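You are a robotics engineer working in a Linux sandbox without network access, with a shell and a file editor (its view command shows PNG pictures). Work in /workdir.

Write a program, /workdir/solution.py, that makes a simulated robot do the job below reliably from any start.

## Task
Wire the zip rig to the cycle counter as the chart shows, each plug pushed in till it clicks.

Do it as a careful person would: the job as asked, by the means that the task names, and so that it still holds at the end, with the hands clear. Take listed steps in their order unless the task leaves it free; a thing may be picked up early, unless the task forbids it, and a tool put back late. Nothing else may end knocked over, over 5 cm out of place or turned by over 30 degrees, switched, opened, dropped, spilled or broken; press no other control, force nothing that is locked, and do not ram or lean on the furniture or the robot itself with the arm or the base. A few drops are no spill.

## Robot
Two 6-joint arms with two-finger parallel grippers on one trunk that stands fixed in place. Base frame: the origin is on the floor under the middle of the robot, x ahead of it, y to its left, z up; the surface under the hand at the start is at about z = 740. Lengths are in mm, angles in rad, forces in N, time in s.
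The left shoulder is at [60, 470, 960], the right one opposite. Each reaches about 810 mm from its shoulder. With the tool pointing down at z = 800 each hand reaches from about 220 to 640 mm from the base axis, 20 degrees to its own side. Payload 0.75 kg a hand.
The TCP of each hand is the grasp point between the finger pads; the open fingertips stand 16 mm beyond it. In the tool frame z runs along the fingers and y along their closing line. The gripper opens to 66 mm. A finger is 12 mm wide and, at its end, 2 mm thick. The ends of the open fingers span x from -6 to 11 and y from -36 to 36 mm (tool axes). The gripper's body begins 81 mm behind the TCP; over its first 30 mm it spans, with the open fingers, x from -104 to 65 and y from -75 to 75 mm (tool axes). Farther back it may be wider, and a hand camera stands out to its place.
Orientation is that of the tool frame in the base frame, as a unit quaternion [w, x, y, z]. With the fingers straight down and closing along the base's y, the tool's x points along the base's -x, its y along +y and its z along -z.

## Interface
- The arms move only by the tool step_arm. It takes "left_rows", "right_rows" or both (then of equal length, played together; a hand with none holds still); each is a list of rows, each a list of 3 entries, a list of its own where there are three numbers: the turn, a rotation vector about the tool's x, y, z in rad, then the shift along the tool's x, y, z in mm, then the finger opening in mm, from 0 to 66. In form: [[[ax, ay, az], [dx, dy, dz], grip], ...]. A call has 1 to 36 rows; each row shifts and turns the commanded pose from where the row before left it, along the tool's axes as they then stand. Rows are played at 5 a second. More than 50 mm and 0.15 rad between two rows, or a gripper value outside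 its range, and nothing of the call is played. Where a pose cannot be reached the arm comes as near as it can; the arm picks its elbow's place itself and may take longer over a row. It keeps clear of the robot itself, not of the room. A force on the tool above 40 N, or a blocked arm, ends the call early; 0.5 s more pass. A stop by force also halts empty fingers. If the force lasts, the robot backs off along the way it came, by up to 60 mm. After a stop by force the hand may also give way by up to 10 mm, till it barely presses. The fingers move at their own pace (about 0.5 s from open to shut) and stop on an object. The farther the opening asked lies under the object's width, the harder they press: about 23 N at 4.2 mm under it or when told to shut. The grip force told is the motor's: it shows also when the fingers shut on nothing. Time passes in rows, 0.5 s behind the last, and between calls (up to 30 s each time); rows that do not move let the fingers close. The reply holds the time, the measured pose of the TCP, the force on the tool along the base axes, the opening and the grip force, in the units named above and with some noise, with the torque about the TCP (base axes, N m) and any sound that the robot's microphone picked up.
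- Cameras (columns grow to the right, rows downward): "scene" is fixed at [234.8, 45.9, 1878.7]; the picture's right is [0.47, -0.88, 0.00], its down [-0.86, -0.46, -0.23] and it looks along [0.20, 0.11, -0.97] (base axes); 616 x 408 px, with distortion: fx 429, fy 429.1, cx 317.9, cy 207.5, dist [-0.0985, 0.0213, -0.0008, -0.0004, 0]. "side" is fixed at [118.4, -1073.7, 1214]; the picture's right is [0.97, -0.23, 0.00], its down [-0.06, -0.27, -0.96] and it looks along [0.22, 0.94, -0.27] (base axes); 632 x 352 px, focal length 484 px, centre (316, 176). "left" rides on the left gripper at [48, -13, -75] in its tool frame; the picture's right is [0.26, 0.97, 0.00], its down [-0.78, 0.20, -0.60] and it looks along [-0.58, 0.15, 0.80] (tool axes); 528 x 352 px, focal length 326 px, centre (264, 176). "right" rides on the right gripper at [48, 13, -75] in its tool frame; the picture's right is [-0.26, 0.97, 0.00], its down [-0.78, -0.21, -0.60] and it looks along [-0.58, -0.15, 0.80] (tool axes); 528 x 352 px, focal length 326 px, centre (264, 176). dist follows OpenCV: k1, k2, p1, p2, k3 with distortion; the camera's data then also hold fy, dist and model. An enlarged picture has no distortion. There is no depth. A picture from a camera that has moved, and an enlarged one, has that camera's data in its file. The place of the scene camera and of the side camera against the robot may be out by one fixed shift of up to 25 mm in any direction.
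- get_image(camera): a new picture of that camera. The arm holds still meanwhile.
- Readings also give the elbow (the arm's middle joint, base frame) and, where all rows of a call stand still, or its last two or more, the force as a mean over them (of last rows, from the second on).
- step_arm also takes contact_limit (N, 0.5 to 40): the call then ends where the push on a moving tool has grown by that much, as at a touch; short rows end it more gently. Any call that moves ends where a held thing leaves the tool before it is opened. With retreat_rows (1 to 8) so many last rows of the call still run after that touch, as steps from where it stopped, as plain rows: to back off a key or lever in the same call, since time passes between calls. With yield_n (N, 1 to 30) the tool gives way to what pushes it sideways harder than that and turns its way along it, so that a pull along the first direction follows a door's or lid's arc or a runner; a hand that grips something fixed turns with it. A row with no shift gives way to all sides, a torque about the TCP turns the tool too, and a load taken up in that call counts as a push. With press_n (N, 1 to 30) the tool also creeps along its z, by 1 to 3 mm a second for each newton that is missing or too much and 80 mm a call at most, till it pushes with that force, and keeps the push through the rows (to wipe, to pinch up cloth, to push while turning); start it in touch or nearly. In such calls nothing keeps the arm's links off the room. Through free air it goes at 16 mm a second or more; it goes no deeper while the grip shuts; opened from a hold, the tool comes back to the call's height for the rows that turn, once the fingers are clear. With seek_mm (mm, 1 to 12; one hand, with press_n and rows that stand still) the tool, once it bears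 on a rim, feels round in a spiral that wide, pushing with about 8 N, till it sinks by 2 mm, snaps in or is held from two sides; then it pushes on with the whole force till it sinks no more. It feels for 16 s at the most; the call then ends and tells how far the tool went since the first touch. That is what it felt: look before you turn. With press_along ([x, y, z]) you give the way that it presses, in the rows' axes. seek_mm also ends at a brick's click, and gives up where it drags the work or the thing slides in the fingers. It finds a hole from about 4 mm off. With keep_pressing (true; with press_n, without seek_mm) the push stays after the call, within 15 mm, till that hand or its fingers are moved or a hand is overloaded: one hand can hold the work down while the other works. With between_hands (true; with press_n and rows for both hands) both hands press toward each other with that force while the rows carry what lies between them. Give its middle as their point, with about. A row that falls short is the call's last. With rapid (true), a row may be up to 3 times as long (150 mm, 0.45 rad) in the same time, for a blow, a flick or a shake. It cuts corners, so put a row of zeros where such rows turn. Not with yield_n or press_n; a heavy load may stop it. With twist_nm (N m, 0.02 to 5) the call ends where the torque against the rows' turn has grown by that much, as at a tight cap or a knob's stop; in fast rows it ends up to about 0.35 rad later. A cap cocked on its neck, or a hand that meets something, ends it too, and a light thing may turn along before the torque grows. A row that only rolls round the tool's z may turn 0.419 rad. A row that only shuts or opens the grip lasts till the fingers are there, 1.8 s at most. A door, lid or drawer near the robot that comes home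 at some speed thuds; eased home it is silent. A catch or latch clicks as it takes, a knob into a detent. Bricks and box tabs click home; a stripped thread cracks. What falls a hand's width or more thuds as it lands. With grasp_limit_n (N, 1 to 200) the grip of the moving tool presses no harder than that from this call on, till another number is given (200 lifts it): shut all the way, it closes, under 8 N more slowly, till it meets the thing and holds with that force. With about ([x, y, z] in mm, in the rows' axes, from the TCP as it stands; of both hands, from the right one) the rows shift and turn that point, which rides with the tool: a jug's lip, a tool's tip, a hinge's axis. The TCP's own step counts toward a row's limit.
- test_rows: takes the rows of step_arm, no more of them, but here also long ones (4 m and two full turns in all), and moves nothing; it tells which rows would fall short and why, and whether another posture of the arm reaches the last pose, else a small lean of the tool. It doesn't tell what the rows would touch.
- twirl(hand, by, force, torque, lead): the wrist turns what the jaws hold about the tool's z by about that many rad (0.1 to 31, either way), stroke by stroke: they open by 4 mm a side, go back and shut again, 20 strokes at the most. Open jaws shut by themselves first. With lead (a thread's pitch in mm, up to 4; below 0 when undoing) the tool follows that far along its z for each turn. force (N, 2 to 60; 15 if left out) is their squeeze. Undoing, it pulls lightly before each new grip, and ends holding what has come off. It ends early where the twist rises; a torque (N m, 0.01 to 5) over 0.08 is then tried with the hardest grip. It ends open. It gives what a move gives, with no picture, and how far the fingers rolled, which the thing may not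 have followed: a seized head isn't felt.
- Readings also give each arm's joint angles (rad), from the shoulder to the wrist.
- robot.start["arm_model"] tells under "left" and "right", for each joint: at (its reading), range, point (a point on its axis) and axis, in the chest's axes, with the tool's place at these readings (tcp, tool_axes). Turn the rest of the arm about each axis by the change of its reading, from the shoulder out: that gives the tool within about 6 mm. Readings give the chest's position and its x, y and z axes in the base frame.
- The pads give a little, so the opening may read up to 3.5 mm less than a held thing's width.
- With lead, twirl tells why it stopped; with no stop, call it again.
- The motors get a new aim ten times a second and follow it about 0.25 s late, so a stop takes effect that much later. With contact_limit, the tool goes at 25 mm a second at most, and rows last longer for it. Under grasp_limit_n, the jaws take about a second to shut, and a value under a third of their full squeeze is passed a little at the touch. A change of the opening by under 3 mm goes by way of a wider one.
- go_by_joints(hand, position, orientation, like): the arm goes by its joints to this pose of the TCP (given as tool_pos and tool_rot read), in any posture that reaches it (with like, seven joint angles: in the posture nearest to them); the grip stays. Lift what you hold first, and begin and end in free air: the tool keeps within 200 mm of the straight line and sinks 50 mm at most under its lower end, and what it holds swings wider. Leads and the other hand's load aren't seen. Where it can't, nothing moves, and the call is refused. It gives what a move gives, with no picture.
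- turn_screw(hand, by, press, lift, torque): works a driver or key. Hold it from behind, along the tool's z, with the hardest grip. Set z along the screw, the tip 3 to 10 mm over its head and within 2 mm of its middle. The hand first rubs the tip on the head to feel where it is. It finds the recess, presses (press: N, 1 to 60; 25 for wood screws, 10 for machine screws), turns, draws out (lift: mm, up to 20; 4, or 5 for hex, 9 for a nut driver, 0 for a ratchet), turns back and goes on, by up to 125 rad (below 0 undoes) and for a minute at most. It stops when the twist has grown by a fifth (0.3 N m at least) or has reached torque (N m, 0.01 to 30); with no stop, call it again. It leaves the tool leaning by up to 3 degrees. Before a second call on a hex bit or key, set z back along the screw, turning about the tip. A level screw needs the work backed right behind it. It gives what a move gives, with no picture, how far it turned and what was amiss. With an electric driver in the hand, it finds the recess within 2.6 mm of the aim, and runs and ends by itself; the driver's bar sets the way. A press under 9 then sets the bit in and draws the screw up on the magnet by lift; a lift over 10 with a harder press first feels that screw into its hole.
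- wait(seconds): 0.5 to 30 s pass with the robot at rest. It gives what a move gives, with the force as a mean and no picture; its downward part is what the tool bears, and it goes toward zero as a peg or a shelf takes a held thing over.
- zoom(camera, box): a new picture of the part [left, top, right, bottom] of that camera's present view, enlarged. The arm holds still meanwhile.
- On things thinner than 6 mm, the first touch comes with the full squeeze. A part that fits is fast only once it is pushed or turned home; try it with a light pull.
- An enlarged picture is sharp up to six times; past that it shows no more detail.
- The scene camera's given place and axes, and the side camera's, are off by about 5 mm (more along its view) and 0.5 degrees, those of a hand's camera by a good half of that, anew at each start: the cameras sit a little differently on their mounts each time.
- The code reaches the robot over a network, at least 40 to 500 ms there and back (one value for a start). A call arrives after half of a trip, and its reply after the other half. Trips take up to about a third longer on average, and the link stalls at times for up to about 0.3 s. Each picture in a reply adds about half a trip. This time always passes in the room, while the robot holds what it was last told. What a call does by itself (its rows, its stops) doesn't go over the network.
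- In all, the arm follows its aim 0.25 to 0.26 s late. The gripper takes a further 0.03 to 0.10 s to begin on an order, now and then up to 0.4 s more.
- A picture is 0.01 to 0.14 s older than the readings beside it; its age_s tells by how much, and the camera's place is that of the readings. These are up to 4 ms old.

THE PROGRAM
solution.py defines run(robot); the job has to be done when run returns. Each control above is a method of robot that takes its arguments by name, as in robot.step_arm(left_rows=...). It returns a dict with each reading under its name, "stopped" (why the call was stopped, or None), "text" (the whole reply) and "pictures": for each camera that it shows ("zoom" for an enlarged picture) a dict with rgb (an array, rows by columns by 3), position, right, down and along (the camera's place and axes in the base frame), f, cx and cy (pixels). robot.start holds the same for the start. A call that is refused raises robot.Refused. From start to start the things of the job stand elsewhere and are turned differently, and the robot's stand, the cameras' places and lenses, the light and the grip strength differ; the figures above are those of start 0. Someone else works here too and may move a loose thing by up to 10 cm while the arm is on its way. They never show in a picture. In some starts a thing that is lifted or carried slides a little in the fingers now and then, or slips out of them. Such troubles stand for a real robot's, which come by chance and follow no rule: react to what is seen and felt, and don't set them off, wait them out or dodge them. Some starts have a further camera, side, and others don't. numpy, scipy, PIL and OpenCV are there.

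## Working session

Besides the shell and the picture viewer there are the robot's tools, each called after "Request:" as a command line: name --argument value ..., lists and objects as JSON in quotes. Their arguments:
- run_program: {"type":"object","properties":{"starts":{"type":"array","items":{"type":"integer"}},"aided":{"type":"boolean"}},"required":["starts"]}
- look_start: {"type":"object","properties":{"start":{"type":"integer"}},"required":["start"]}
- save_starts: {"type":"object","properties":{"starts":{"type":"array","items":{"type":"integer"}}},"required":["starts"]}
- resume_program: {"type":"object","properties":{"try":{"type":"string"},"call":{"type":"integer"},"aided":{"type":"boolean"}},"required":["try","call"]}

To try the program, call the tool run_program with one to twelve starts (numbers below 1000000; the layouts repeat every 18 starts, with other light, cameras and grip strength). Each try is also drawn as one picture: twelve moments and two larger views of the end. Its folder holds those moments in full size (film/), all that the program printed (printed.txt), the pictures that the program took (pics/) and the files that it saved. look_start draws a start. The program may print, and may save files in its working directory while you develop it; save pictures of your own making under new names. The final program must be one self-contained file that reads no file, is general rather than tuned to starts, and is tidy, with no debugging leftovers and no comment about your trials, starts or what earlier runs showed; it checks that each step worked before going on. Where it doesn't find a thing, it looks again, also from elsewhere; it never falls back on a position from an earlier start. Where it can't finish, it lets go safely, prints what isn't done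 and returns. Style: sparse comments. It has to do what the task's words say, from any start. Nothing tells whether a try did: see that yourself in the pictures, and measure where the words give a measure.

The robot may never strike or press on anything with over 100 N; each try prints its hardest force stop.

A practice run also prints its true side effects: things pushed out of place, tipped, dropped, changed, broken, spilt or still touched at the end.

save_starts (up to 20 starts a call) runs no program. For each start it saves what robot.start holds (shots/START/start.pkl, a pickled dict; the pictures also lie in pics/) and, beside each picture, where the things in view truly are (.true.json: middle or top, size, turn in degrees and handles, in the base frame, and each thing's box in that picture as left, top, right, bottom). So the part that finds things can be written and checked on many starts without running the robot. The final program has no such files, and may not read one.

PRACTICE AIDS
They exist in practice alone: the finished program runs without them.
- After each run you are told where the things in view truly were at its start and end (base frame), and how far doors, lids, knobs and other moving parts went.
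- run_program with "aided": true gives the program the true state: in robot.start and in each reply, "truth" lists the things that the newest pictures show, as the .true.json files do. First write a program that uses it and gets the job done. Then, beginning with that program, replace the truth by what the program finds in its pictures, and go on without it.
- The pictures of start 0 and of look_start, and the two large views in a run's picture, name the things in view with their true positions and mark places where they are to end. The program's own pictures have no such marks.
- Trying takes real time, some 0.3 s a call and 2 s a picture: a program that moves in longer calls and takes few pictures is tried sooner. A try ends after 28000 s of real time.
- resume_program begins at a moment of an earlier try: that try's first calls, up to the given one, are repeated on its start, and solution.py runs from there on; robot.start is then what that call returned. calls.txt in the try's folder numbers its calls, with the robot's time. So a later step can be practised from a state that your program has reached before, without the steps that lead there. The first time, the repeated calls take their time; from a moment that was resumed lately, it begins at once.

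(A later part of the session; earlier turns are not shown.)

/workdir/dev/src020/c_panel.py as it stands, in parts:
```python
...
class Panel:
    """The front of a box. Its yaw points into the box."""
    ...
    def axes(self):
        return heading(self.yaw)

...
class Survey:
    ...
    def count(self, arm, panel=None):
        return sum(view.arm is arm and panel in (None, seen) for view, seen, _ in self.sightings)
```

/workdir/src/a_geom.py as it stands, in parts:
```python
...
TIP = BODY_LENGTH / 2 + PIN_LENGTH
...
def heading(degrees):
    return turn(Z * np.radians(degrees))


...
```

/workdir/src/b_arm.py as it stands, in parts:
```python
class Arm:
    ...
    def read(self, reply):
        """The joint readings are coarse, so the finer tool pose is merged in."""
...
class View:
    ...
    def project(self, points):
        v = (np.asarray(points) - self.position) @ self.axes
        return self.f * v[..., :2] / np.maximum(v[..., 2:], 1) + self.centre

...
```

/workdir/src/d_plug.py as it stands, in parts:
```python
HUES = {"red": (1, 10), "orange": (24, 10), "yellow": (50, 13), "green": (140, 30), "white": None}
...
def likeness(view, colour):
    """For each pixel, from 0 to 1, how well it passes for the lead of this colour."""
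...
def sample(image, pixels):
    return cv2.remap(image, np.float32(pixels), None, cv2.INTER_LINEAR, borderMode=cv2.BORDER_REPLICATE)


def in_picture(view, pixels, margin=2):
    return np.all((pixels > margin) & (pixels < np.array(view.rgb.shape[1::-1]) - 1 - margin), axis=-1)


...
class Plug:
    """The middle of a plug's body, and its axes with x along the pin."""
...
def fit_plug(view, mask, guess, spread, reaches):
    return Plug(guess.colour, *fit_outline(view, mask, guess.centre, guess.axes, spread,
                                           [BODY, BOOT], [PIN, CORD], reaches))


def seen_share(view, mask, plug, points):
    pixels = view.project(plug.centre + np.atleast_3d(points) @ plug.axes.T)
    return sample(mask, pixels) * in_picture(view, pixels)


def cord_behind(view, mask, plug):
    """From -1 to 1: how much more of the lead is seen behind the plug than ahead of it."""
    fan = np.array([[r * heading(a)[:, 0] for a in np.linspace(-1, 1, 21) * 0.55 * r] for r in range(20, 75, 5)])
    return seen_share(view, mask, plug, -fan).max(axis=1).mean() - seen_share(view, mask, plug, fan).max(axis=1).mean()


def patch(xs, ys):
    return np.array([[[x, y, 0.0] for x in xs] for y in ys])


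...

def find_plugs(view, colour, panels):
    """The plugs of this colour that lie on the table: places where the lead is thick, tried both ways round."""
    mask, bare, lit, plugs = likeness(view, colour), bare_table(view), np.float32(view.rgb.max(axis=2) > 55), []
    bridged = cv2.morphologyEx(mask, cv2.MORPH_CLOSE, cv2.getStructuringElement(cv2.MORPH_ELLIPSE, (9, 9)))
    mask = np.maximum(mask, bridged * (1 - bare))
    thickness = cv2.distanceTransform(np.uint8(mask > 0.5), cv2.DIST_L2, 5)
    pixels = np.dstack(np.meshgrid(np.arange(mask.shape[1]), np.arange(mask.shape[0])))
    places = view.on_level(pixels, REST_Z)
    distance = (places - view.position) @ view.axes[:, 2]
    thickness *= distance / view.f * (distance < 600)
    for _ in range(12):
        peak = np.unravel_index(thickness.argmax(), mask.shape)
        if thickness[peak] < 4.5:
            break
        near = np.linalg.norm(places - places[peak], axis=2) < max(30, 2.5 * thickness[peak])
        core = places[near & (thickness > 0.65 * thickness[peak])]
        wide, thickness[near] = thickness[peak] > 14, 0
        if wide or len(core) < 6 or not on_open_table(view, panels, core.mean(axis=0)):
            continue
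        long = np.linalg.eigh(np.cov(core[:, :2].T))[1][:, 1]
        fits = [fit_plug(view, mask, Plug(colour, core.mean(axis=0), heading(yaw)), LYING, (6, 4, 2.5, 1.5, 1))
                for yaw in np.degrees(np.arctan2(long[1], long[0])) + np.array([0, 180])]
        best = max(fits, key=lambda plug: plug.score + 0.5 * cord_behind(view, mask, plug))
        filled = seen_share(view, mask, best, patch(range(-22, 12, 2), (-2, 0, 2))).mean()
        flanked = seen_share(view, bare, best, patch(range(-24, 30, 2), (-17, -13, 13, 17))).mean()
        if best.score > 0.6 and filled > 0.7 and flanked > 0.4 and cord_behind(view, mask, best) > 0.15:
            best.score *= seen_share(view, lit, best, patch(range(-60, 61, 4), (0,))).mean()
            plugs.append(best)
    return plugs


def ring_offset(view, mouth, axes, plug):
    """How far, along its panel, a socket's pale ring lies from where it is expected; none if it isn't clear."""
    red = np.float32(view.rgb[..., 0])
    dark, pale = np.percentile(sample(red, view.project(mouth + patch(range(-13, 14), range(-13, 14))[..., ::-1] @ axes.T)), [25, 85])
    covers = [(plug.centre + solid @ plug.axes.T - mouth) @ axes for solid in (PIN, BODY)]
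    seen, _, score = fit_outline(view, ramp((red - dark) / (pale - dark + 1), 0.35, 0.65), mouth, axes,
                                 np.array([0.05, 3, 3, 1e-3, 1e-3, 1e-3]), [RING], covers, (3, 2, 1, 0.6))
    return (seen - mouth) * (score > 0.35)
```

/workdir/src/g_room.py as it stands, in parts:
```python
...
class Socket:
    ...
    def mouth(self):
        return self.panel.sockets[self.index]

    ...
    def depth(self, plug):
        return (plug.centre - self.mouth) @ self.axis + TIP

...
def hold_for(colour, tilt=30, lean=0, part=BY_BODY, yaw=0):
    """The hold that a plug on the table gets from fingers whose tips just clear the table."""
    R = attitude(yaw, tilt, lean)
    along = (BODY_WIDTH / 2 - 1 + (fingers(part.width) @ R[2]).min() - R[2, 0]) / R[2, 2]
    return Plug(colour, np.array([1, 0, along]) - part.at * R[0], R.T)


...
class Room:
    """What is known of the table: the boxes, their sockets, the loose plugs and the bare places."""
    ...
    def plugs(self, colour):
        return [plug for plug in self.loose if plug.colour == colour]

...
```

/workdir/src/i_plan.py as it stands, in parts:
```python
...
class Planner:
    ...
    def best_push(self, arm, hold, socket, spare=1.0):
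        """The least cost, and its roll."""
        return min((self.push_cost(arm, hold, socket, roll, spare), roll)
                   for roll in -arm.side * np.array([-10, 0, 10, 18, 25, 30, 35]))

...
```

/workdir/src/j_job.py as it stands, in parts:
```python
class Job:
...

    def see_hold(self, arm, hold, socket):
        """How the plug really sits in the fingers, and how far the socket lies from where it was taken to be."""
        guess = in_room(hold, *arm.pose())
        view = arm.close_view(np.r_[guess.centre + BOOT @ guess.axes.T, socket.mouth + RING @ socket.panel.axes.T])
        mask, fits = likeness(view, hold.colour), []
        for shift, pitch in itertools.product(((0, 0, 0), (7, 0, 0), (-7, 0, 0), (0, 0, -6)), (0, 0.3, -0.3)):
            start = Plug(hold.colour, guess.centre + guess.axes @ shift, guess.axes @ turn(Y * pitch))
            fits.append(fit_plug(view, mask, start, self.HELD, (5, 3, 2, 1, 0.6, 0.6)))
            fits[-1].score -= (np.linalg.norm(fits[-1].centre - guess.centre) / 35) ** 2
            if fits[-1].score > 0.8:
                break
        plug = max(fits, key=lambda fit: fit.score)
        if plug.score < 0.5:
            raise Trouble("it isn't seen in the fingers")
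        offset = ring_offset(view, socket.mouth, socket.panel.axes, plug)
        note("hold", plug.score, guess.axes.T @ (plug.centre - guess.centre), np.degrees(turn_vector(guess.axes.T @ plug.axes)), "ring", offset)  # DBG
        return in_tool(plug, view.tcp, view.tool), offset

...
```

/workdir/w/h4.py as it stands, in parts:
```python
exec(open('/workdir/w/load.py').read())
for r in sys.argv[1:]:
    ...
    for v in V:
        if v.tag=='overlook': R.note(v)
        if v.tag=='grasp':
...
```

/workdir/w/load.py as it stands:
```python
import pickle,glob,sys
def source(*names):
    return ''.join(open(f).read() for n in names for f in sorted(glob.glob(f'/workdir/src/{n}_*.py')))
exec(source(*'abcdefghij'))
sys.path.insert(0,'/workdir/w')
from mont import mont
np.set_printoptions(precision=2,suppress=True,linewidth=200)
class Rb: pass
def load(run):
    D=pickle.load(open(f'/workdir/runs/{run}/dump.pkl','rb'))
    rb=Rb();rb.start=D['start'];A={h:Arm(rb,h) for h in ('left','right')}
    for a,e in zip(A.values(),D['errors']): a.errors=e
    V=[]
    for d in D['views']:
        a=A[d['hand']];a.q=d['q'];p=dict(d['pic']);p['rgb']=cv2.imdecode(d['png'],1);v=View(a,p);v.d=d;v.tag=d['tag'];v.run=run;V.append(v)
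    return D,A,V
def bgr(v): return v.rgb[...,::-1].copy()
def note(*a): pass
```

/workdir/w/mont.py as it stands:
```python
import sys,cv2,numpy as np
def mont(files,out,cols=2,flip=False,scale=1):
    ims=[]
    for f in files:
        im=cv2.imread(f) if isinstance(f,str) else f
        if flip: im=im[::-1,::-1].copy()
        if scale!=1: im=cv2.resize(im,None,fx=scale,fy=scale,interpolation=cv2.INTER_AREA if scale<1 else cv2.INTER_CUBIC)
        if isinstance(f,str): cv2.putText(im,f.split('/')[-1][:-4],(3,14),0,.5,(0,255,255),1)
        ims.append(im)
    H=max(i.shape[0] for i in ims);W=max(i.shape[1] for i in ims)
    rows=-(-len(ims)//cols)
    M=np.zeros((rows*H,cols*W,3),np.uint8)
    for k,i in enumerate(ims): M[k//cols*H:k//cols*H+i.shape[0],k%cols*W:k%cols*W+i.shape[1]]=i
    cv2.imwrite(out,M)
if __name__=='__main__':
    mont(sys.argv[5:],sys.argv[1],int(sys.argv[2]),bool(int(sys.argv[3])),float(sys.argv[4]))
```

View /workdir/w/m.png

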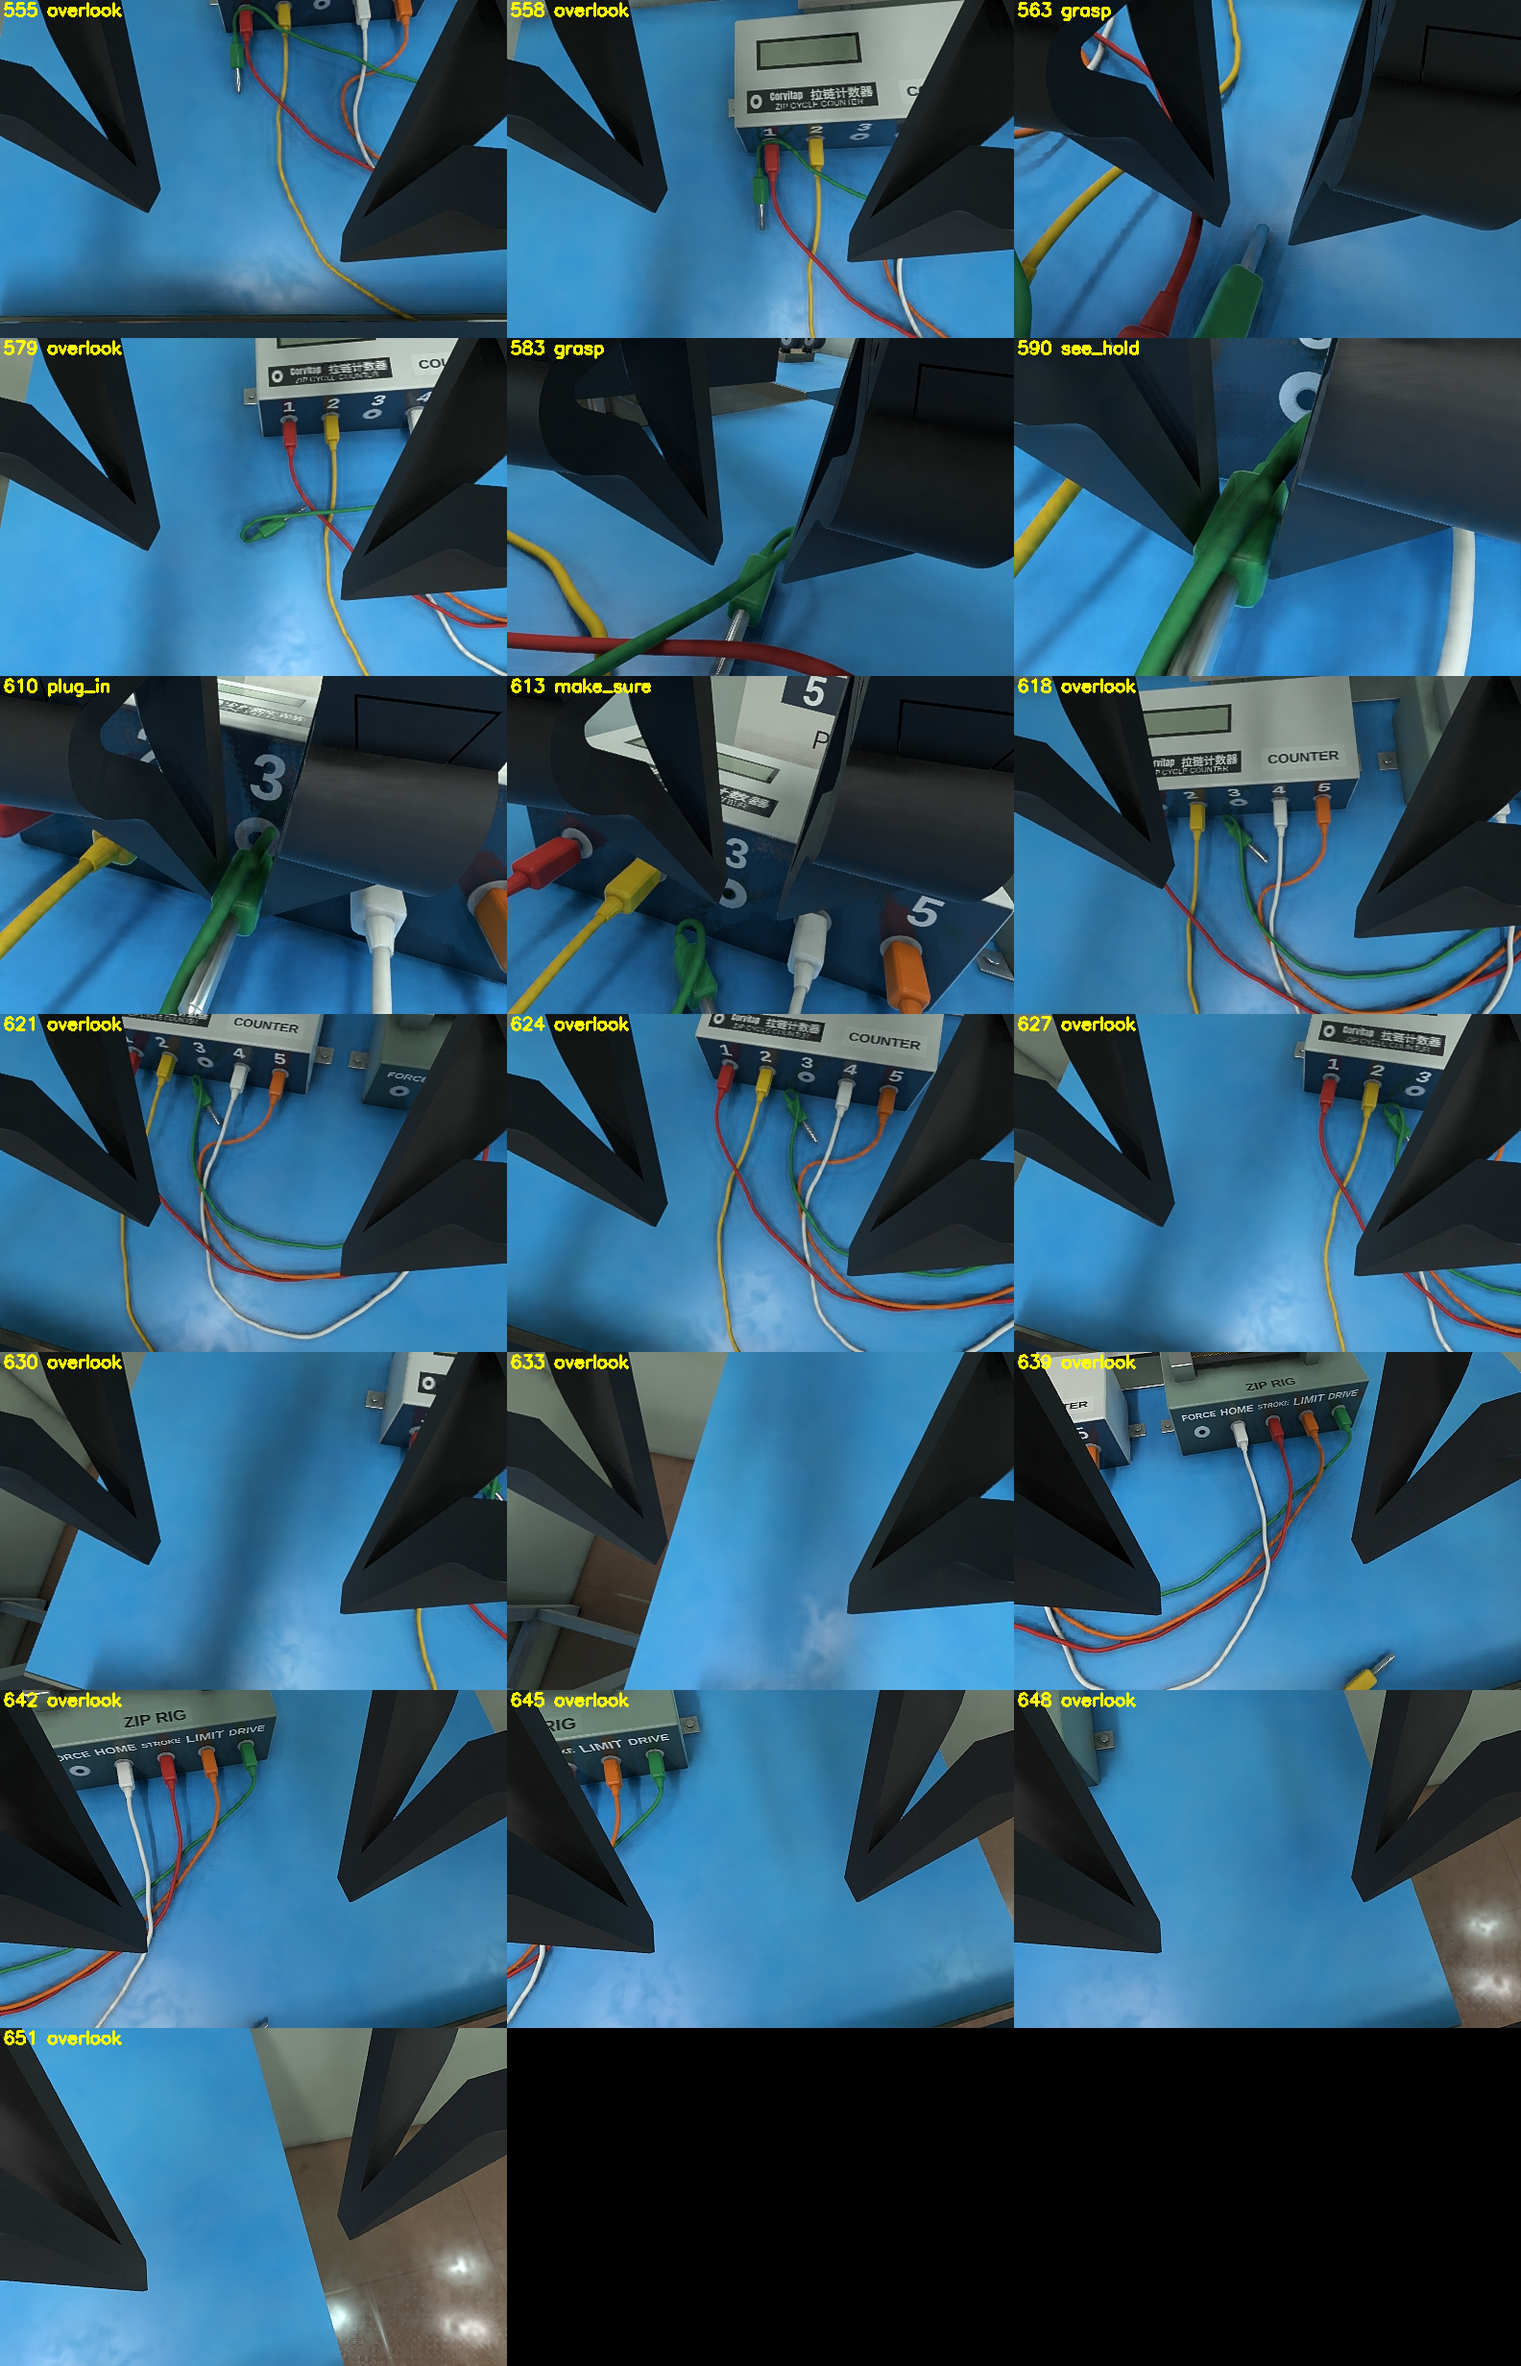

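```bash
cd /workdir && cat > w/d1.py <<'E'
exec(open('/workdir/w/load.py').read())
src=source('d')
src=src.replace("        if best.score > 0.6 and filled","        LOG.append((best,filled,flanked,cord_behind(view,mask,best)))\n        if best.score > 0.6 and filled")
exec(src)
D,A,V=load(sys.argv[1]);P=[Panel(*p) for p in D['panels']];c=sys.argv[2]
for v in V:
    if v.tag=='overlook' and int(sys.argv[3])<=v.d['n']<=int(sys.argv[4]):
        for t in v.d['truth']:
            if t[0]==c and t[1][2]<765:
                ctr=t[1]+ (-10)*heading(t[2])[:,0]
                px=v.project(ctr)
                if not in_picture(v,px,10) or v.rgb[int(px[1]),int(px[0])].max()<55: continue
                LOG=[];found=find_plugs(v,c,P)
                print(v.d['n'],ctr.round(),t[2],px.round(),[(b.centre[:2].round().tolist(),round(b.yaw),'%.2f %.2f %.2f %.2f'%(b.score,f,fl,cb),b in found) for b,f,fl,cb in LOG if np.linalg.norm(b.centre-ctr)<30])
E
python3 w/d1.py 025_start7 red 250 700; echo; python3 w/d1.py 025_start12 green 570 800;echo; python3 w/d1.py 025_start12 yellow 380 1000
```

```text
260 [ 470. -149.  747.] -93.0 [237. 169.] [([464.0, -144.0], -92, '0.74 0.98 0.90 0.47', True)]
278 [ 470. -150.  747.] -94.0 [225. 171.] [([464.0, -145.0], -94, '0.60 0.96 0.92 0.42', False)]
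419 [ 470. -150.  747.] -94.0 [328. 293.] [([463.0, -145.0], -95, '0.54 0.97 0.91 0.44', False)]
461 [ 470. -150.  747.] -94.0 [300. 277.] [([464.0, -140.0], -94, '0.41 0.83 0.91 0.31', False)]
499 [ 470. -150.  747.] -94.0 [228. 313.] [([464.0, -144.0], -94, '0.57 0.93 0.90 0.35', False)]
502 [ 470. -150.  747.] -94.0 [313. 283.] [([463.0, -145.0], -93, '0.53 0.94 0.92 0.34', False)]
505 [ 470. -150.  747.] -94.0 [409. 251.] [([463.0, -145.0], -96, '0.46 0.96 0.86 0.09', False)]
573 [ 470. -150.  747.] -94.0 [194. 241.] [([464.0, -145.0], -94, '0.60 0.97 0.88 0.43', False)]
576 [ 470. -150.  747.] -94.0 [275. 236.] [([468.0, -149.0], -83, '0.56 0.96 0.87 0.65', False)]
579 [ 470. -150.  747.] -94.0 [374. 221.] [([463.0, -148.0], -95, '0.47 0.93 0.92 0.30', False)]
625 [ 470. -150.  747.] -94.0 [194. 241.] [([464.0, -145.0], -93, '0.60 0.94 0.89 0.34', True)]
628 [ 470. -150.  747.] -94.0 [276. 235.] [([468.0, -147.0], -83, '0.60 0.96 0.88 0.60', False)]
631 [ 470. -150.  747.] -94.0 [374. 221.] [([463.0, -148.0], -95, '0.45 0.92 0.92 0.36', False)]
677 [ 470. -150.  747.] -94.0 [232. 309.] [([464.0, -145.0], -94, '0.57 0.96 0.92 0.39', False)]
680 [ 470. -150.  747.] -94.0 [314. 282.] [([463.0, -145.0], -94, '0.56 0.94 0.91 0.36', False)]
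683 [ 470. -150.  747.] -94.0 [410. 249.] [([469.0, -137.0], 67, '0.42 0.78 0.60 0.08', False)]
695 [ 470. -150.  747.] -94.0 [252. 133.] [([466.0, -146.0], -89, '0.60 0.98 0.91 0.67', True)]
698 [ 470. -150.  747.] -94.0 [357. 135.] [([464.0, -145.0], -88, '0.48 0.67 0.68 0.00', False)]

579 [408. 349. 748.] -60.0 [244. 153.] [([409.0, 348.0], 122, '0.71 0.95 0.80 0.64', True)]
618 [491. 241. 747.] -117.0 [296. 180.] [([501.0, 241.0], -145, '0.87 1.00 0.83 -0.43', False), ([507.0, 246.0], 27, '0.72 1.00 0.64 0.93', True)]
621 [491. 241. 747.] -117.0 [321. 262.] [([496.0, 237.0], -138, '0.63 1.00 0.75 0.17', True), ([508.0, 247.0], 34, '0.37 1.00 0.57 0.83', True)]
624 [491. 241. 747.] -117.0 [230. 246.] [([507.0, 245.0], 25, '0.57 1.00 0.70 0.90', True)]
627 [491. 241. 747.] -117.0 [131. 231.] [([500.0, 241.0], -143, '0.60 0.98 0.71 -0.00', False)]
656 [491. 241. 747.] -117.0 [219. 131.] [([506.0, 245.0], 28, '0.80 1.00 0.94 0.87', True)]
659 [491. 241. 747.] -117.0 [244. 180.] [([504.0, 243.0], 29, '0.63 1.00 0.76 0.87', True)]
662 [491. 241. 747.] -117.0 [178. 137.] [([503.0, 243.0], 27, '0.54 1.00 0.91 0.21', True)]
671 [491. 241. 747.] -117.0 [189. 186.] [([496.0, 238.0], -137, '0.84 1.00 0.85 0.13', False)]
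674 [491. 241. 747.] -117.0 [259. 144.] [([503.0, 242.0], 34, '0.68 1.00 0.83 0.86', True)]
690 [493. 241. 747.] -115.0 [283. 181.] [([505.0, 244.0], 38, '0.58 1.00 0.81 0.72', True), ([486.0, 237.0], -28, '0.26 0.37 0.67 0.08', False)]
693 [493. 241. 747.] -115.0 [176. 144.] [([504.0, 244.0], 33, '0.59 0.98 0.88 0.34', True)]
703 [493. 241. 747.] -115.0 [187. 187.] [([505.0, 243.0], 33, '0.54 1.00 0.78 0.82', True)]
706 [493. 241. 747.] -115.0 [317. 263.] [([498.0, 238.0], -135, '0.59 1.00 0.77 0.27', True), ([517.0, 252.0], 27, '0.55 0.98 0.36 1.00', False)]
709 [493. 241. 747.] -115.0 [229. 246.] [([508.0, 246.0], 30, '0.48 1.00 0.63 0.87', True), ([487.0, 236.0], -25, '0.32 0.41 0.68 0.12', False)]
712 [493. 241. 747.] -115.0 [134. 233.] [([496.0, 238.0], -134, '0.52 1.00 0.68 0.30', True)]
715 [493. 241. 747.] -115.0 [ 24. 212.] [([497.0, 228.0], 143, '0.66 0.40 0.01 0.00', False)]
740 [493. 241. 747.] -115.0 [231. 134.] [([507.0, 246.0], 34, '0.77 1.00 0.83 0.95', True)]
743 [493. 241. 747.] -115.0 [254. 182.] [([506.0, 245.0], 34, '0.61 1.00 0.69 0.80', True), ([487.0, 237.0], -32, '0.28 0.37 0.68 0.00', False)]
746 [493. 241. 747.] -115.0 [318. 265.] [([502.0, 242.0], 40, '0.46 0.97 0.65 0.18', True), ([520.0, 244.0], 112, '0.23 0.25 0.32 -0.02', False)]
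749 [493. 241. 747.] -115.0 [227. 248.] [([508.0, 246.0], 28, '0.48 1.00 0.63 0.88', True), ([487.0, 236.0], -28, '0.34 0.40 0.67 0.09', False)]
752 [493. 241. 747.] -115.0 [132. 232.] [([507.0, 244.0], 27, '0.30 1.00 0.59 0.66', True), ([483.0, 236.0], -25, '0.26 0.33 0.35 -0.06', False)]
780 [493. 241. 747.] -115.0 [223. 134.] [([506.0, 246.0], 33, '0.73 1.00 0.82 0.79', True)]
783 [493. 241. 747.] -115.0 [248. 184.] [([507.0, 245.0], 33, '0.62 1.00 0.70 0.84', True)]
786 [493. 241. 747.] -115.0 [262. 145.] [([505.0, 244.0], 37, '0.67 1.00 0.81 0.81', True)]
800 [494. 241. 747.] -118.0 [294. 180.] [([503.0, 242.0], -140, '0.84 1.00 0.81 -0.26', False), ([512.0, 249.0], 30, '0.67 1.00 0.66 1.00', True)]
```

```bash
cd /workdir && cat > w/cov.py <<'E'
exec(open('/workdir/w/load.py').read())
ims=[]
for r,lo,hi in (('025_start12',75,106),('025_start12',615,650),('025_start7',68,99),('025_start7',492,535)):
    D,A,V=load(r);C=np.dstack([*np.mgrid[150:650:2,-700:700:2],np.full((250,700),747.)]);n=np.zeros(C.shape[:2])
    for v in V:
        if v.tag=='overlook' and lo<=v.d['n']<=hi:
            lit=np.float32(v.rgb.max(axis=2)>55);px=v.project(C)
            s=np.float32(in_picture(v,px)&(sample(lit,px)>.9));n+=cv2.erode(s,np.ones((9,45)))
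    im=cv2.applyColorMap(np.uint8(np.minimum(n,3)*80),cv2.COLORMAP_VIRIDIS);im[20]=(0,0,255);ims.append(im[::-1,::-1].copy())
mont(ims,'w/m.png',2)
E
python3 w/cov.py; python3 - <<'E'
exec(open('/workdir/w/load.py').read())
D,A,V=load('025_start2');P=[Panel(*p) for p in D['panels']];R=Room(P);R.sockets=[Socket(P[i//5],i%5,c) for i,(c,_,_) in enumerate(D['sockets'])]
pl=Planner(list(A.values()),R)
for s in R.sockets:
    print(s.colour,s.mouth.round(),[[tuple(np.round(pl.best_push(a,hold_for('red',t),s),1).tolist()) for t in (14,22,30,38)] for a in A.values()])
print(A['left'].limits)
E
```

```text
red [522. 420. 780.] [[(inf, -35.0), (1.1, 10.0), (inf, -35.0), (inf, -35.0)], [(inf, -10.0), (inf, -10.0), (inf, -10.0), (inf, -10.0)]]
yellow [521. 375. 780.] [[(inf, -35.0), (0.6, 0.0), (inf, -35.0), (inf, -35.0)], [(inf, -10.0), (inf, -10.0), (inf, -10.0), (inf, -10.0)]]
green [521. 330. 780.] [[(inf, -35.0), (0.7, 0.0), (1.2, 10.0), (inf, -35.0)], [(inf, -10.0), (inf, -10.0), (inf, -10.0), (inf, -10.0)]]
white [521. 285. 780.] [[(inf, -35.0), (0.8, 0.0), (0.7, 0.0), (inf, -35.0)], [(inf, -10.0), (inf, -10.0), (inf, -10.0), (inf, -10.0)]]
orange [520. 240. 780.] [[(inf, -35.0), (1.0, 0.0), (0.9, 0.0), (1.4, 10.0)], [(inf, -10.0), (inf, -10.0), (inf, -10.0), (inf, -10.0)]]
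yellow [518. 111. 780.] [[(inf, -35.0), (1.4, 0.0), (1.3, 0.0), (1.2, 0.0)], [(inf, -10.0), (inf, -10.0), (inf, -10.0), (inf, -10.0)]]
white [518.  66. 780.] [[(inf, -35.0), (1.6, 0.0), (1.5, 0.0), (1.4, 0.0)], [(inf, -10.0), (2.9, 30.0), (2.7, 30.0), (2.5, 25.0)]]
red [518.  21. 780.] [[(inf, -35.0), (2.0, -10.0), (1.7, 0.0), (1.5, 0.0)], [(inf, -10.0), (2.4, 18.0), (2.2, 10.0), (2.0, 10.0)]]
orange [517. -24. 780.] [[(inf, -35.0), (2.4, -18.0), (2.2, -10.0), (2.0, -10.0)], [(inf, -10.0), (2.0, 0.0), (1.7, 0.0), (1.6, 0.0)]]
green [517. -69. 780.] [[(inf, -35.0), (2.9, -30.0), (2.7, -30.0), (2.5, -25.0)], [(inf, -10.0), (1.6, 0.0), (1.5, 0.0), (1.4, 0.0)]]
[[-3.05  3.05]
 [-1.82  1.22]
 [ 0.03  3.11]
 [-3.05  3.05]
 [-1.83  2.2 ]
 [-3.05  3.05]]
```

View /workdir/w/m.png

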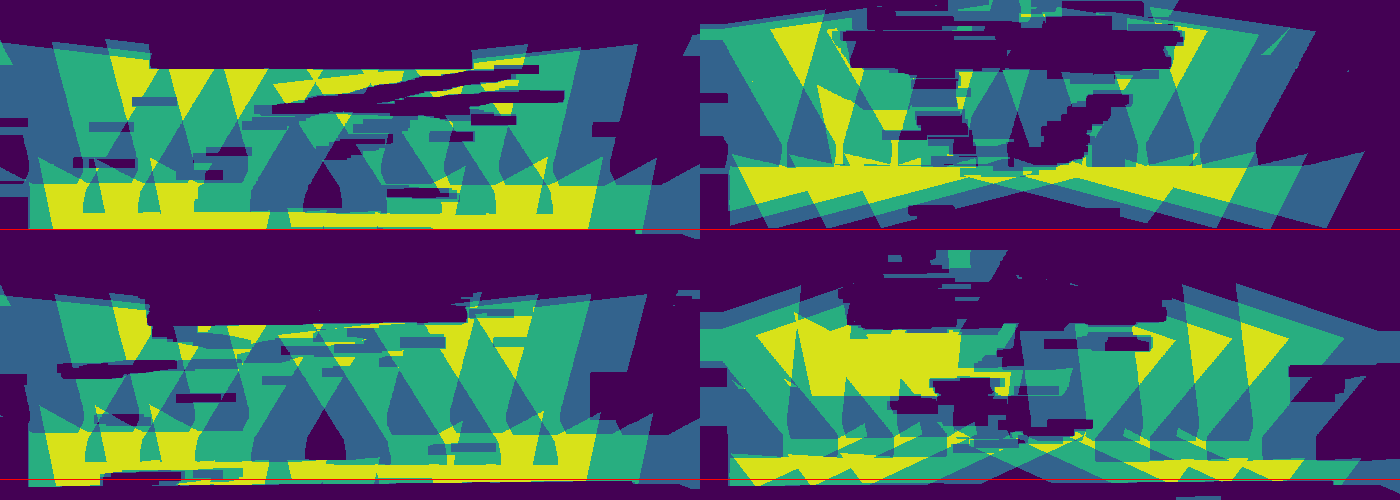

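```bash
cd /workdir && cp -r src dev/src025 && python3 - <<'E'
def sub(p,a,b,n=1):
    s=open(p).read();assert s.count(a)==1,(p,a,s.count(a));open(p,'w').write(s.replace(a,b))
def cut(p,a,b,new):
    s=open(p).read();i=s.index(a);j=s.index(b,i) if b else len(s);open(p,'w').write(s[:i]+new+s[j:])
d='src/d_plug.py'
sub(d,'def find_plugs(view, colour, panels):','def find_plugs(view, colour, panels, least):')
cut(d,'        best = max(fits, key=lambda plug: plug.score + 0.5','    return plugs','''        best = max(fits, key=lambda plug: plug.score + 0.4 * cord_behind(view, mask, plug)
                   + 0.7 * seen_share(view, metal, plug, patch(range(24, 44), (0,))).mean())
        filled = seen_share(view, mask, best, patch(range(-22, 12, 2), (-2, 0, 2))).mean()
        flanked = seen_share(view, bare, best, patch(range(-24, 30, 2), (-17, -13, 13, 17))).mean()
        in_box = max(panel.depth(best.centre + TIP * best.axes[:, 0]) for panel in panels) > 8
        best.score *= seen_share(view, lit, best, patch(range(-60, 61, 4), (0,))).mean()
        LOG.append((best, filled, flanked, cord_behind(view, mask, best)))  # DBG
        if best.score > least and filled > 0.7 and flanked > 0.4 and cord_behind(view, mask, best) > least - 0.5 and not in_box:
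            plugs.append(best)
''')
sub(d,'''    mask = np.maximum(mask, bridged * (1 - bare))
''','''    metal = (1 - bare) * (1 - mask)
    mask = np.maximum(mask, bridged * (1 - bare))
''')
sub(d,'''LYING = ''','''LOG = []  # DBG
LYING = ''')
sub(d,'''def ring_offset(''','''def pin_covered(view, plug):
    """Whether a coloured lead shows in front of the pin."""
    leads = np.max([likeness(view, colour) for colour in HUES if HUES[colour]], axis=0)
    return seen_share(view, leads, plug, patch(range(22, 45), (-1, 0, 1)) + 2 * Z).mean() > 0.12


def ring_offset(''')
E
cat > w/d2.py <<'E'
exec(open('/workdir/w/load.py').read())
import os
from multiprocessing import Pool
def one(r):
    D,A,V=load(r);P=[Panel(*p) for p in D['panels']];out=[];cov=[]
    for v in V:
        if v.tag=='see_hold':
            g=Plug(**v.d['loc']['guess']);f=fit_plug(v,likeness(v,g.colour),g,Job.HELD,(5,3,2,1,.6,.6))
            leads = np.max([likeness(v, c) for c in HUES if HUES[c]], axis=0)
            cov.append((r,v.d['n'],g.colour,round(float(seen_share(v, leads, f, patch(range(22, 45), (-1, 0, 1)) + 2 * Z).mean()),2)))
        if v.tag=='overlook':
            for c in HUES:
                for p in find_plugs(v,c,P,.45):
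                    T=[t for t in v.d['truth'] if t[0]==c and t[1][2]<765]
                    T=[t for t in T if np.linalg.norm((t[1]-10*heading(t[2])[:,0]-p.centre)[:2])<25]
                    k='phantom' if not T else 'ok' if abs((T[0][2]-p.yaw+180)%360-180)<25 else 'wrong'
                    out.append((k,r,v.d['n'],c,p.centre[:2].round().tolist(),round(p.yaw),round(float(p.score),2)))
    return out,cov
R=Pool(8).map(one,sys.argv[1:])
out=sum([r[0] for r in R],[]);cov=sum([r[1] for r in R],[])
for k in ('ok','wrong','phantom'):
    o=[x for x in out if x[0]==k];print(k,len(o),sum(x[-1]>.6 for x in o))
    if k!='ok': print(*[x[1:] for x in o][:25],sep='\n')
print(len(cov),[c for c in cov if c[-1]>0.0])
E
nproc; time OMP_NUM_THREADS=1 python3 w/d2.py $(cd runs; ls -d 024_* 025_*)
```

```text
2
ok 981 925
wrong 26 9
('024_start1', 97, 'white', [385.0, 432.0], -95, 0.57)
('024_start10', 114, 'white', [283.0, -151.0], 73, 0.67)
('024_start16', 112, 'white', [363.0, 450.0], -98, 0.72)
('024_start16', 328, 'white', [263.0, -276.0], 95, 0.49)
('025_start11', 267, 'white', [277.0, -200.0], 105, 0.58)
('025_start12', 83, 'yellow', [258.0, -152.0], 85, 0.5)
('025_start12', 86, 'white', [380.0, -188.0], 80, 0.6)
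('025_start12', 579, 'green', [409.0, 348.0], 122, 0.71)
('025_start14', 76, 'white', [264.0, -174.0], 75, 0.67)
('025_start14', 90, 'white', [322.0, 463.0], -93, 0.55)
('025_start14', 99, 'white', [323.0, 460.0], -93, 0.69)
('025_start14', 304, 'white', [265.0, -197.0], 90, 0.57)
('025_start15', 86, 'white', [210.0, -259.0], 81, 0.55)
('025_start15', 100, 'white', [305.0, 368.0], -85, 0.68)
('025_start3', 89, 'white', [211.0, -129.0], 87, 0.51)
('025_start3', 109, 'white', [276.0, 508.0], -95, 0.67)
('025_start4', 295, 'white', [250.0, 335.0], -87, 0.51)
('025_start4', 410, 'white', [290.0, -333.0], 103, 0.67)
('025_start5', 100, 'white', [462.0, 275.0], -103, 0.58)
('025_start6', 76, 'white', [363.0, -122.0], 98, 0.6)
('025_start6', 144, 'orange', [370.0, 402.0], -95, 0.45)
('025_start7', 79, 'white', [348.0, -218.0], 94, 0.51)
('025_start7', 90, 'white', [310.0, 425.0], -88, 0.56)
('025_start8', 77, 'white', [305.0, -172.0], 94, 0.79)
('025_start9', 87, 'orange', [569.0, 548.0], -93, 0.52)
phantom 37 4
('024_start1', 341, 'white', [217.0, -54.0], 94, 0.53)
('024_start1', 341, 'white', [216.0, -24.0], 99, 0.48)
('024_start1', 380, 'white', [217.0, -49.0], 95, 0.64)
('024_start1', 380, 'white', [215.0, -18.0], 100, 0.47)
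('024_start16', 112, 'white', [414.0, 697.0], -168, 0.55)
('024_start16', 193, 'white', [253.0, 397.0], 92, 0.51)
('025_start12', 419, 'white', [407.0, 204.0], 160, 0.51)
('025_start12', 422, 'white', [421.0, 201.0], -9, 0.62)
('025_start12', 715, 'white', [579.0, 363.0], 90, 0.5)
('025_start12', 746, 'white', [513.0, 196.0], -162, 0.53)
('025_start12', 800, 'white', [345.0, 189.0], -153, 0.45)
('025_start12', 833, 'white', [512.0, 196.0], -162, 0.49)
('025_start12', 953, 'white', [579.0, 364.0], 90, 0.49)
('025_start12', 1162, 'white', [375.0, 202.0], 18, 0.52)
('025_start14', 79, 'white', [497.0, -484.0], 2, 0.53)
('025_start15', 103, 'white', [172.0, 626.0], -98, 0.47)
('025_start2', 391, 'white', [236.0, -60.0], -86, 0.49)
('025_start2', 646, 'white', [259.0, 105.0], 114, 0.56)
('025_start2', 649, 'white', [256.0, 148.0], -55, 0.51)
('025_start2', 759, 'white', [256.0, 146.0], -54, 0.49)
('025_start3', 83, 'white', [221.0, -3.0], 88, 0.5)
('025_start5', 103, 'white', [440.0, 695.0], -179, 0.49)
('025_start5', 147, 'white', [579.0, 365.0], 86, 0.58)
('025_start5', 246, 'white', [357.0, -221.0], 85, 0.73)
('025_start5', 342, 'white', [235.0, -93.0], -88, 0.47)
161 [('024_start1', 111, 'orange', 0.07), ('024_start1', 229, 'red', 0.03), ('024_start1', 272, 'green', 0.03), ('024_start1', 311, 'orange', 0.05), ('024_start1', 352, 'red', 0.05), ('024_start10', 136, 'orange', 0.04), ('024_start10', 289, 'orange', 0.01), ('024_start10', 459, 'green', 0.24), ('024_start10', 497, 'red', 0.06), ('024_start13', 114, 'green', 0.05), ('024_start13', 155, 'orange', 0.04), ('024_start13', 194, 'red', 0.03), ('024_start13', 278, 'green', 0.07), ('024_start13', 320, 'red', 0.02), ('024_start13', 437, 'white', 0.03), ('024_start16', 165, 'orange', 0.05), ('024_start16', 245, 'orange', 0.09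), ('024_start16', 282, 'green', 0.01), ('024_start16', 340, 'red', 0.2), ('024_start16', 515, 'yellow', 0.08), ('025_start11', 280, 'red', 0.05), ('025_start12', 121, 'orange', 0.23), ('025_start12', 200, 'green', 0.05), ('025_start12', 242, 'red', 0.04), ('025_start12', 286, 'orange', 0.03), ('025_start12', 366, 'yellow', 0.03), ('025_start12', 408, 'green', 0.7), ('025_start12', 433, 'red', 0.69), ('025_start12', 590, 'green', 0.61), ('025_start14', 154, 'green', 0.04), ('025_start14', 238, 'green', 0.04), ('025_start14', 276, 'orange', 0.13), ('025_start14', 315, 'red', 0.09), ('025_start14', 440, 'yellow', 0.12), ('025_start15', 118, 'green', 0.06), ('025_start15', 160, 'orange', 0.07), ('025_start15', 240, 'red', 0.04), ('025_start15', 278, 'orange', 0.08), ('025_start15', 376, 'red', 0.05), ('025_start15', 474, 'yellow', 0.07), ('025_start15', 527, 'yellow', 0.09), ('025_start15', 544, 'yellow', 0.31), ('025_start2', 150, 'orange', 0.08), ('025_start2', 236, 'green', 0.06), ('025_start2', 274, 'red', 0.02), ('025_start2', 366, 'orange', 0.05), ('025_start2', 540, 'yellow', 0.06), ('025_start3', 167, 'green', 0.03), ('025_start3', 351, 'green', 0.08), ('025_start3', 501, 'yellow', 0.03), ('025_start4', 111, 'orange', 0.08), ('025_start4', 148, 'green', 0.03), ('025_start4', 188, 'orange', 0.09), ('025_start4', 226, 'green', 0.08), ('025_start4', 264, 'red', 0.05), ('025_start4', 306, 'red', 0.05), ('025_start5', 158, 'green', 0.08), ('025_start5', 258, 'green', 0.06), ('025_start5', 355, 'red', 0.04), ('025_start5', 544, 'yellow', 0.06), ('025_start6', 235, 'orange', 0.04), ('025_start6', 277, 'red', 0.04), ('025_start6', 320, 'orange', 0.04), ('025_start6', 522, 'yellow', 0.04), ('025_start7', 113, 'orange', 0.09), ('025_start7', 232, 'green', 0.07), ('025_start7',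 296, 'green', 0.05), ('025_start7', 392, 'yellow', 0.05), ('025_start7', 434, 'yellow', 0.22), ('025_start8', 138, 'green', 0.08), ('025_start8', 176, 'orange', 0.09), ('025_start8', 238, 'red', 0.05), ('025_start8', 278, 'orange', 0.09), ('025_start8', 317, 'green', 0.11), ('025_start8', 525, 'yellow', 0.11), ('025_start9', 170, 'orange', 0.1), ('025_start9', 367, 'red', 0.46), ('025_start9', 443, 'yellow', 0.06), ('025_start9', 569, 'orange', 0.04), ('025_start9', 613, 'yellow', 0.05)]
real	2m10.069s
user	3m41.512s
sys	0m24.082s
```

```bash
cd /workdir && python3 - <<'E'
def sub(p,a,b,n=1):
    s=open(p).read();assert s.count(a)==1,(p,a,s.count(a));open(p,'w').write(s.replace(a,b))
d='src/d_plug.py'
sub(d,'''plug.score + 0.4 * cord_behind(view, mask, plug)
                   + 0.7 * seen_share(view, metal, plug, patch(range(24, 44), (0,))).mean())''','''plug.score + 0.5 * cord_behind(view, mask, plug))''')
sub(d,'''    metal = (1 - bare) * (1 - mask)
''','')
sub(d,'''    """Whether a coloured lead shows in front of the pin."""
    leads = np.max([likeness(view, colour) for colour in HUES if HUES[colour]], axis=0)
    return seen_share(view, leads, plug, patch(range(22, 45), (-1, 0, 1)) + 2 * Z).mean() > 0.12
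''','''    """How much of a coloured lead shows across the pin. The pin's own reflections end at its sides."""
    leads = np.max([likeness(view, colour) for colour in HUES if HUES[colour]], axis=0)
    left, middle, right = seen_share(view, leads, plug, patch(range(26, 48), (5.5, 0, -5.5)) + 2 * Z).mean(axis=1)
    return min(middle, max(left, right))
''')
E
sed -i 's/            cov.append.*/            cov.append((r,v.d["n"],g.colour,round(float(pin_covered(v,f)),2)))/; s/if c\[-1\]>0.0\]/if c[-1]>0.03]/; s/\[:25\]/[:40]/' w/d2.py;  OMP_NUM_THREADS=1 python3 w/d2.py $(cd runs; ls -d 024_* 025_*) | tr '\n' ' ' | sed "s/'//g; s/_start/_/g; s/\.0\([],]\)/\1/g"
```

```text
ok 1006 940 wrong 19 3 (024_1, 97, white, [385, 432], -95, 0.57) (024_16, 328, white, [263, -276], 95, 0.49) (025_11, 267, white, [277, -200], 105, 0.58) (025_12, 86, white, [380, -188], 80, 0.6) (025_12, 579, green, [409, 348], 122, 0.71) (025_14, 90, white, [322, 463], -93, 0.55) (025_14, 99, white, [323, 460], -93, 0.69) (025_14, 304, white, [265, -197], 90, 0.57) (025_15, 86, white, [210, -259], 81, 0.55) (025_3, 89, white, [211, -129], 87, 0.51) (025_3, 109, white, [276, 508], -95, 0.67) (025_4, 295, white, [250, 335], -87, 0.51) (025_5, 100, white, [462, 275], -103, 0.58) (025_6, 76, white, [363, -122], 98, 0.6) (025_6, 144, orange, [370, 402], -95, 0.45) (025_7, 79, white, [348, -218], 94, 0.51) (025_7, 90, white, [310, 425], -88, 0.56) (025_9, 87, orange, [569, 548], -93, 0.52) (025_9, 199, white, [366, 373], -88, 0.58) phantom 38 5 (024_1, 100, white, [338, 235], -109, 0.47) (024_1, 341, white, [217, -54], 94, 0.53) (024_1, 341, white, [216, -24], 99, 0.48) (024_1, 380, white, [217, -49], 95, 0.64) (024_1, 380, white, [215, -18], 100, 0.47) (024_16, 112, white, [414, 697], -168, 0.55) (024_16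, 193, white, [253, 397], 92, 0.51) (025_12, 419, white, [407, 204], 160, 0.51) (025_12, 422, white, [421, 201], -9, 0.62) (025_12, 715, white, [579, 363], 90, 0.5) (025_12, 746, white, [513, 196], -162, 0.53) (025_12, 800, white, [345, 189], -153, 0.45) (025_12, 833, white, [512, 196], -162, 0.49) (025_12, 953, white, [579, 364], 90, 0.49) (025_12, 1162, white, [375, 202], 18, 0.52) (025_14, 79, white, [497, -484], 2, 0.53) (025_15, 103, white, [172, 626], -98, 0.47) (025_2, 391, white, [236, -60], -86, 0.49) (025_2, 646, white, [259, 105], 114, 0.56) (025_2, 649, white, [256, 148], -55, 0.51) (025_2, 759, white, [256, 146], -54, 0.49) (025_3, 83, white, [221, -3], 88, 0.5) (025_5, 103, white, [440, 695], -179, 0.49) (025_5, 147, white, [579, 365], 86, 0.58) (025_5, 246, white, [357, -221], 85, 0.73) (025_5, 342, white, [235, -93], -88, 0.47) (025_6, 90, white, [226, 251], 96, 0.47) (025_6, 93, white, [227, 349], 96, 0.68) (025_6, 96, white, [228, 460], 92, 0.55) (025_6, 99, white, [229, 545], -90, 0.48) (025_6, 308, white, [351, 329], -94, 0.46) (025_7, 99, white, [414, 698], -167, 0.51) (025_7, 517, white, [253, 148], 91, 0.45) (025_7, 660, white, [253, 148], 91, 0.45) (025_7, 709, red, [513, 351], 4, 0.48) (025_8, 305, white, [269, -54], -87, 0.79) (025_8, 305, white, [265, -30], 107, 0.51) (025_9, 84, white, [223, 156], 97, 0.49) 161 [(024_10, 459, green, 0.07), (025_12, 121, orange, 0.05), (025_12, 408, green, 0.69), (025_12, 433, red, 0.46), (025_12, 590, green, 0.5), (025_14, 440, yellow, 0.07), (025_15, 544, yellow, 0.14), (025_7, 434, yellow, 0.05), (025_9, 367, red, 0.27)] 
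```

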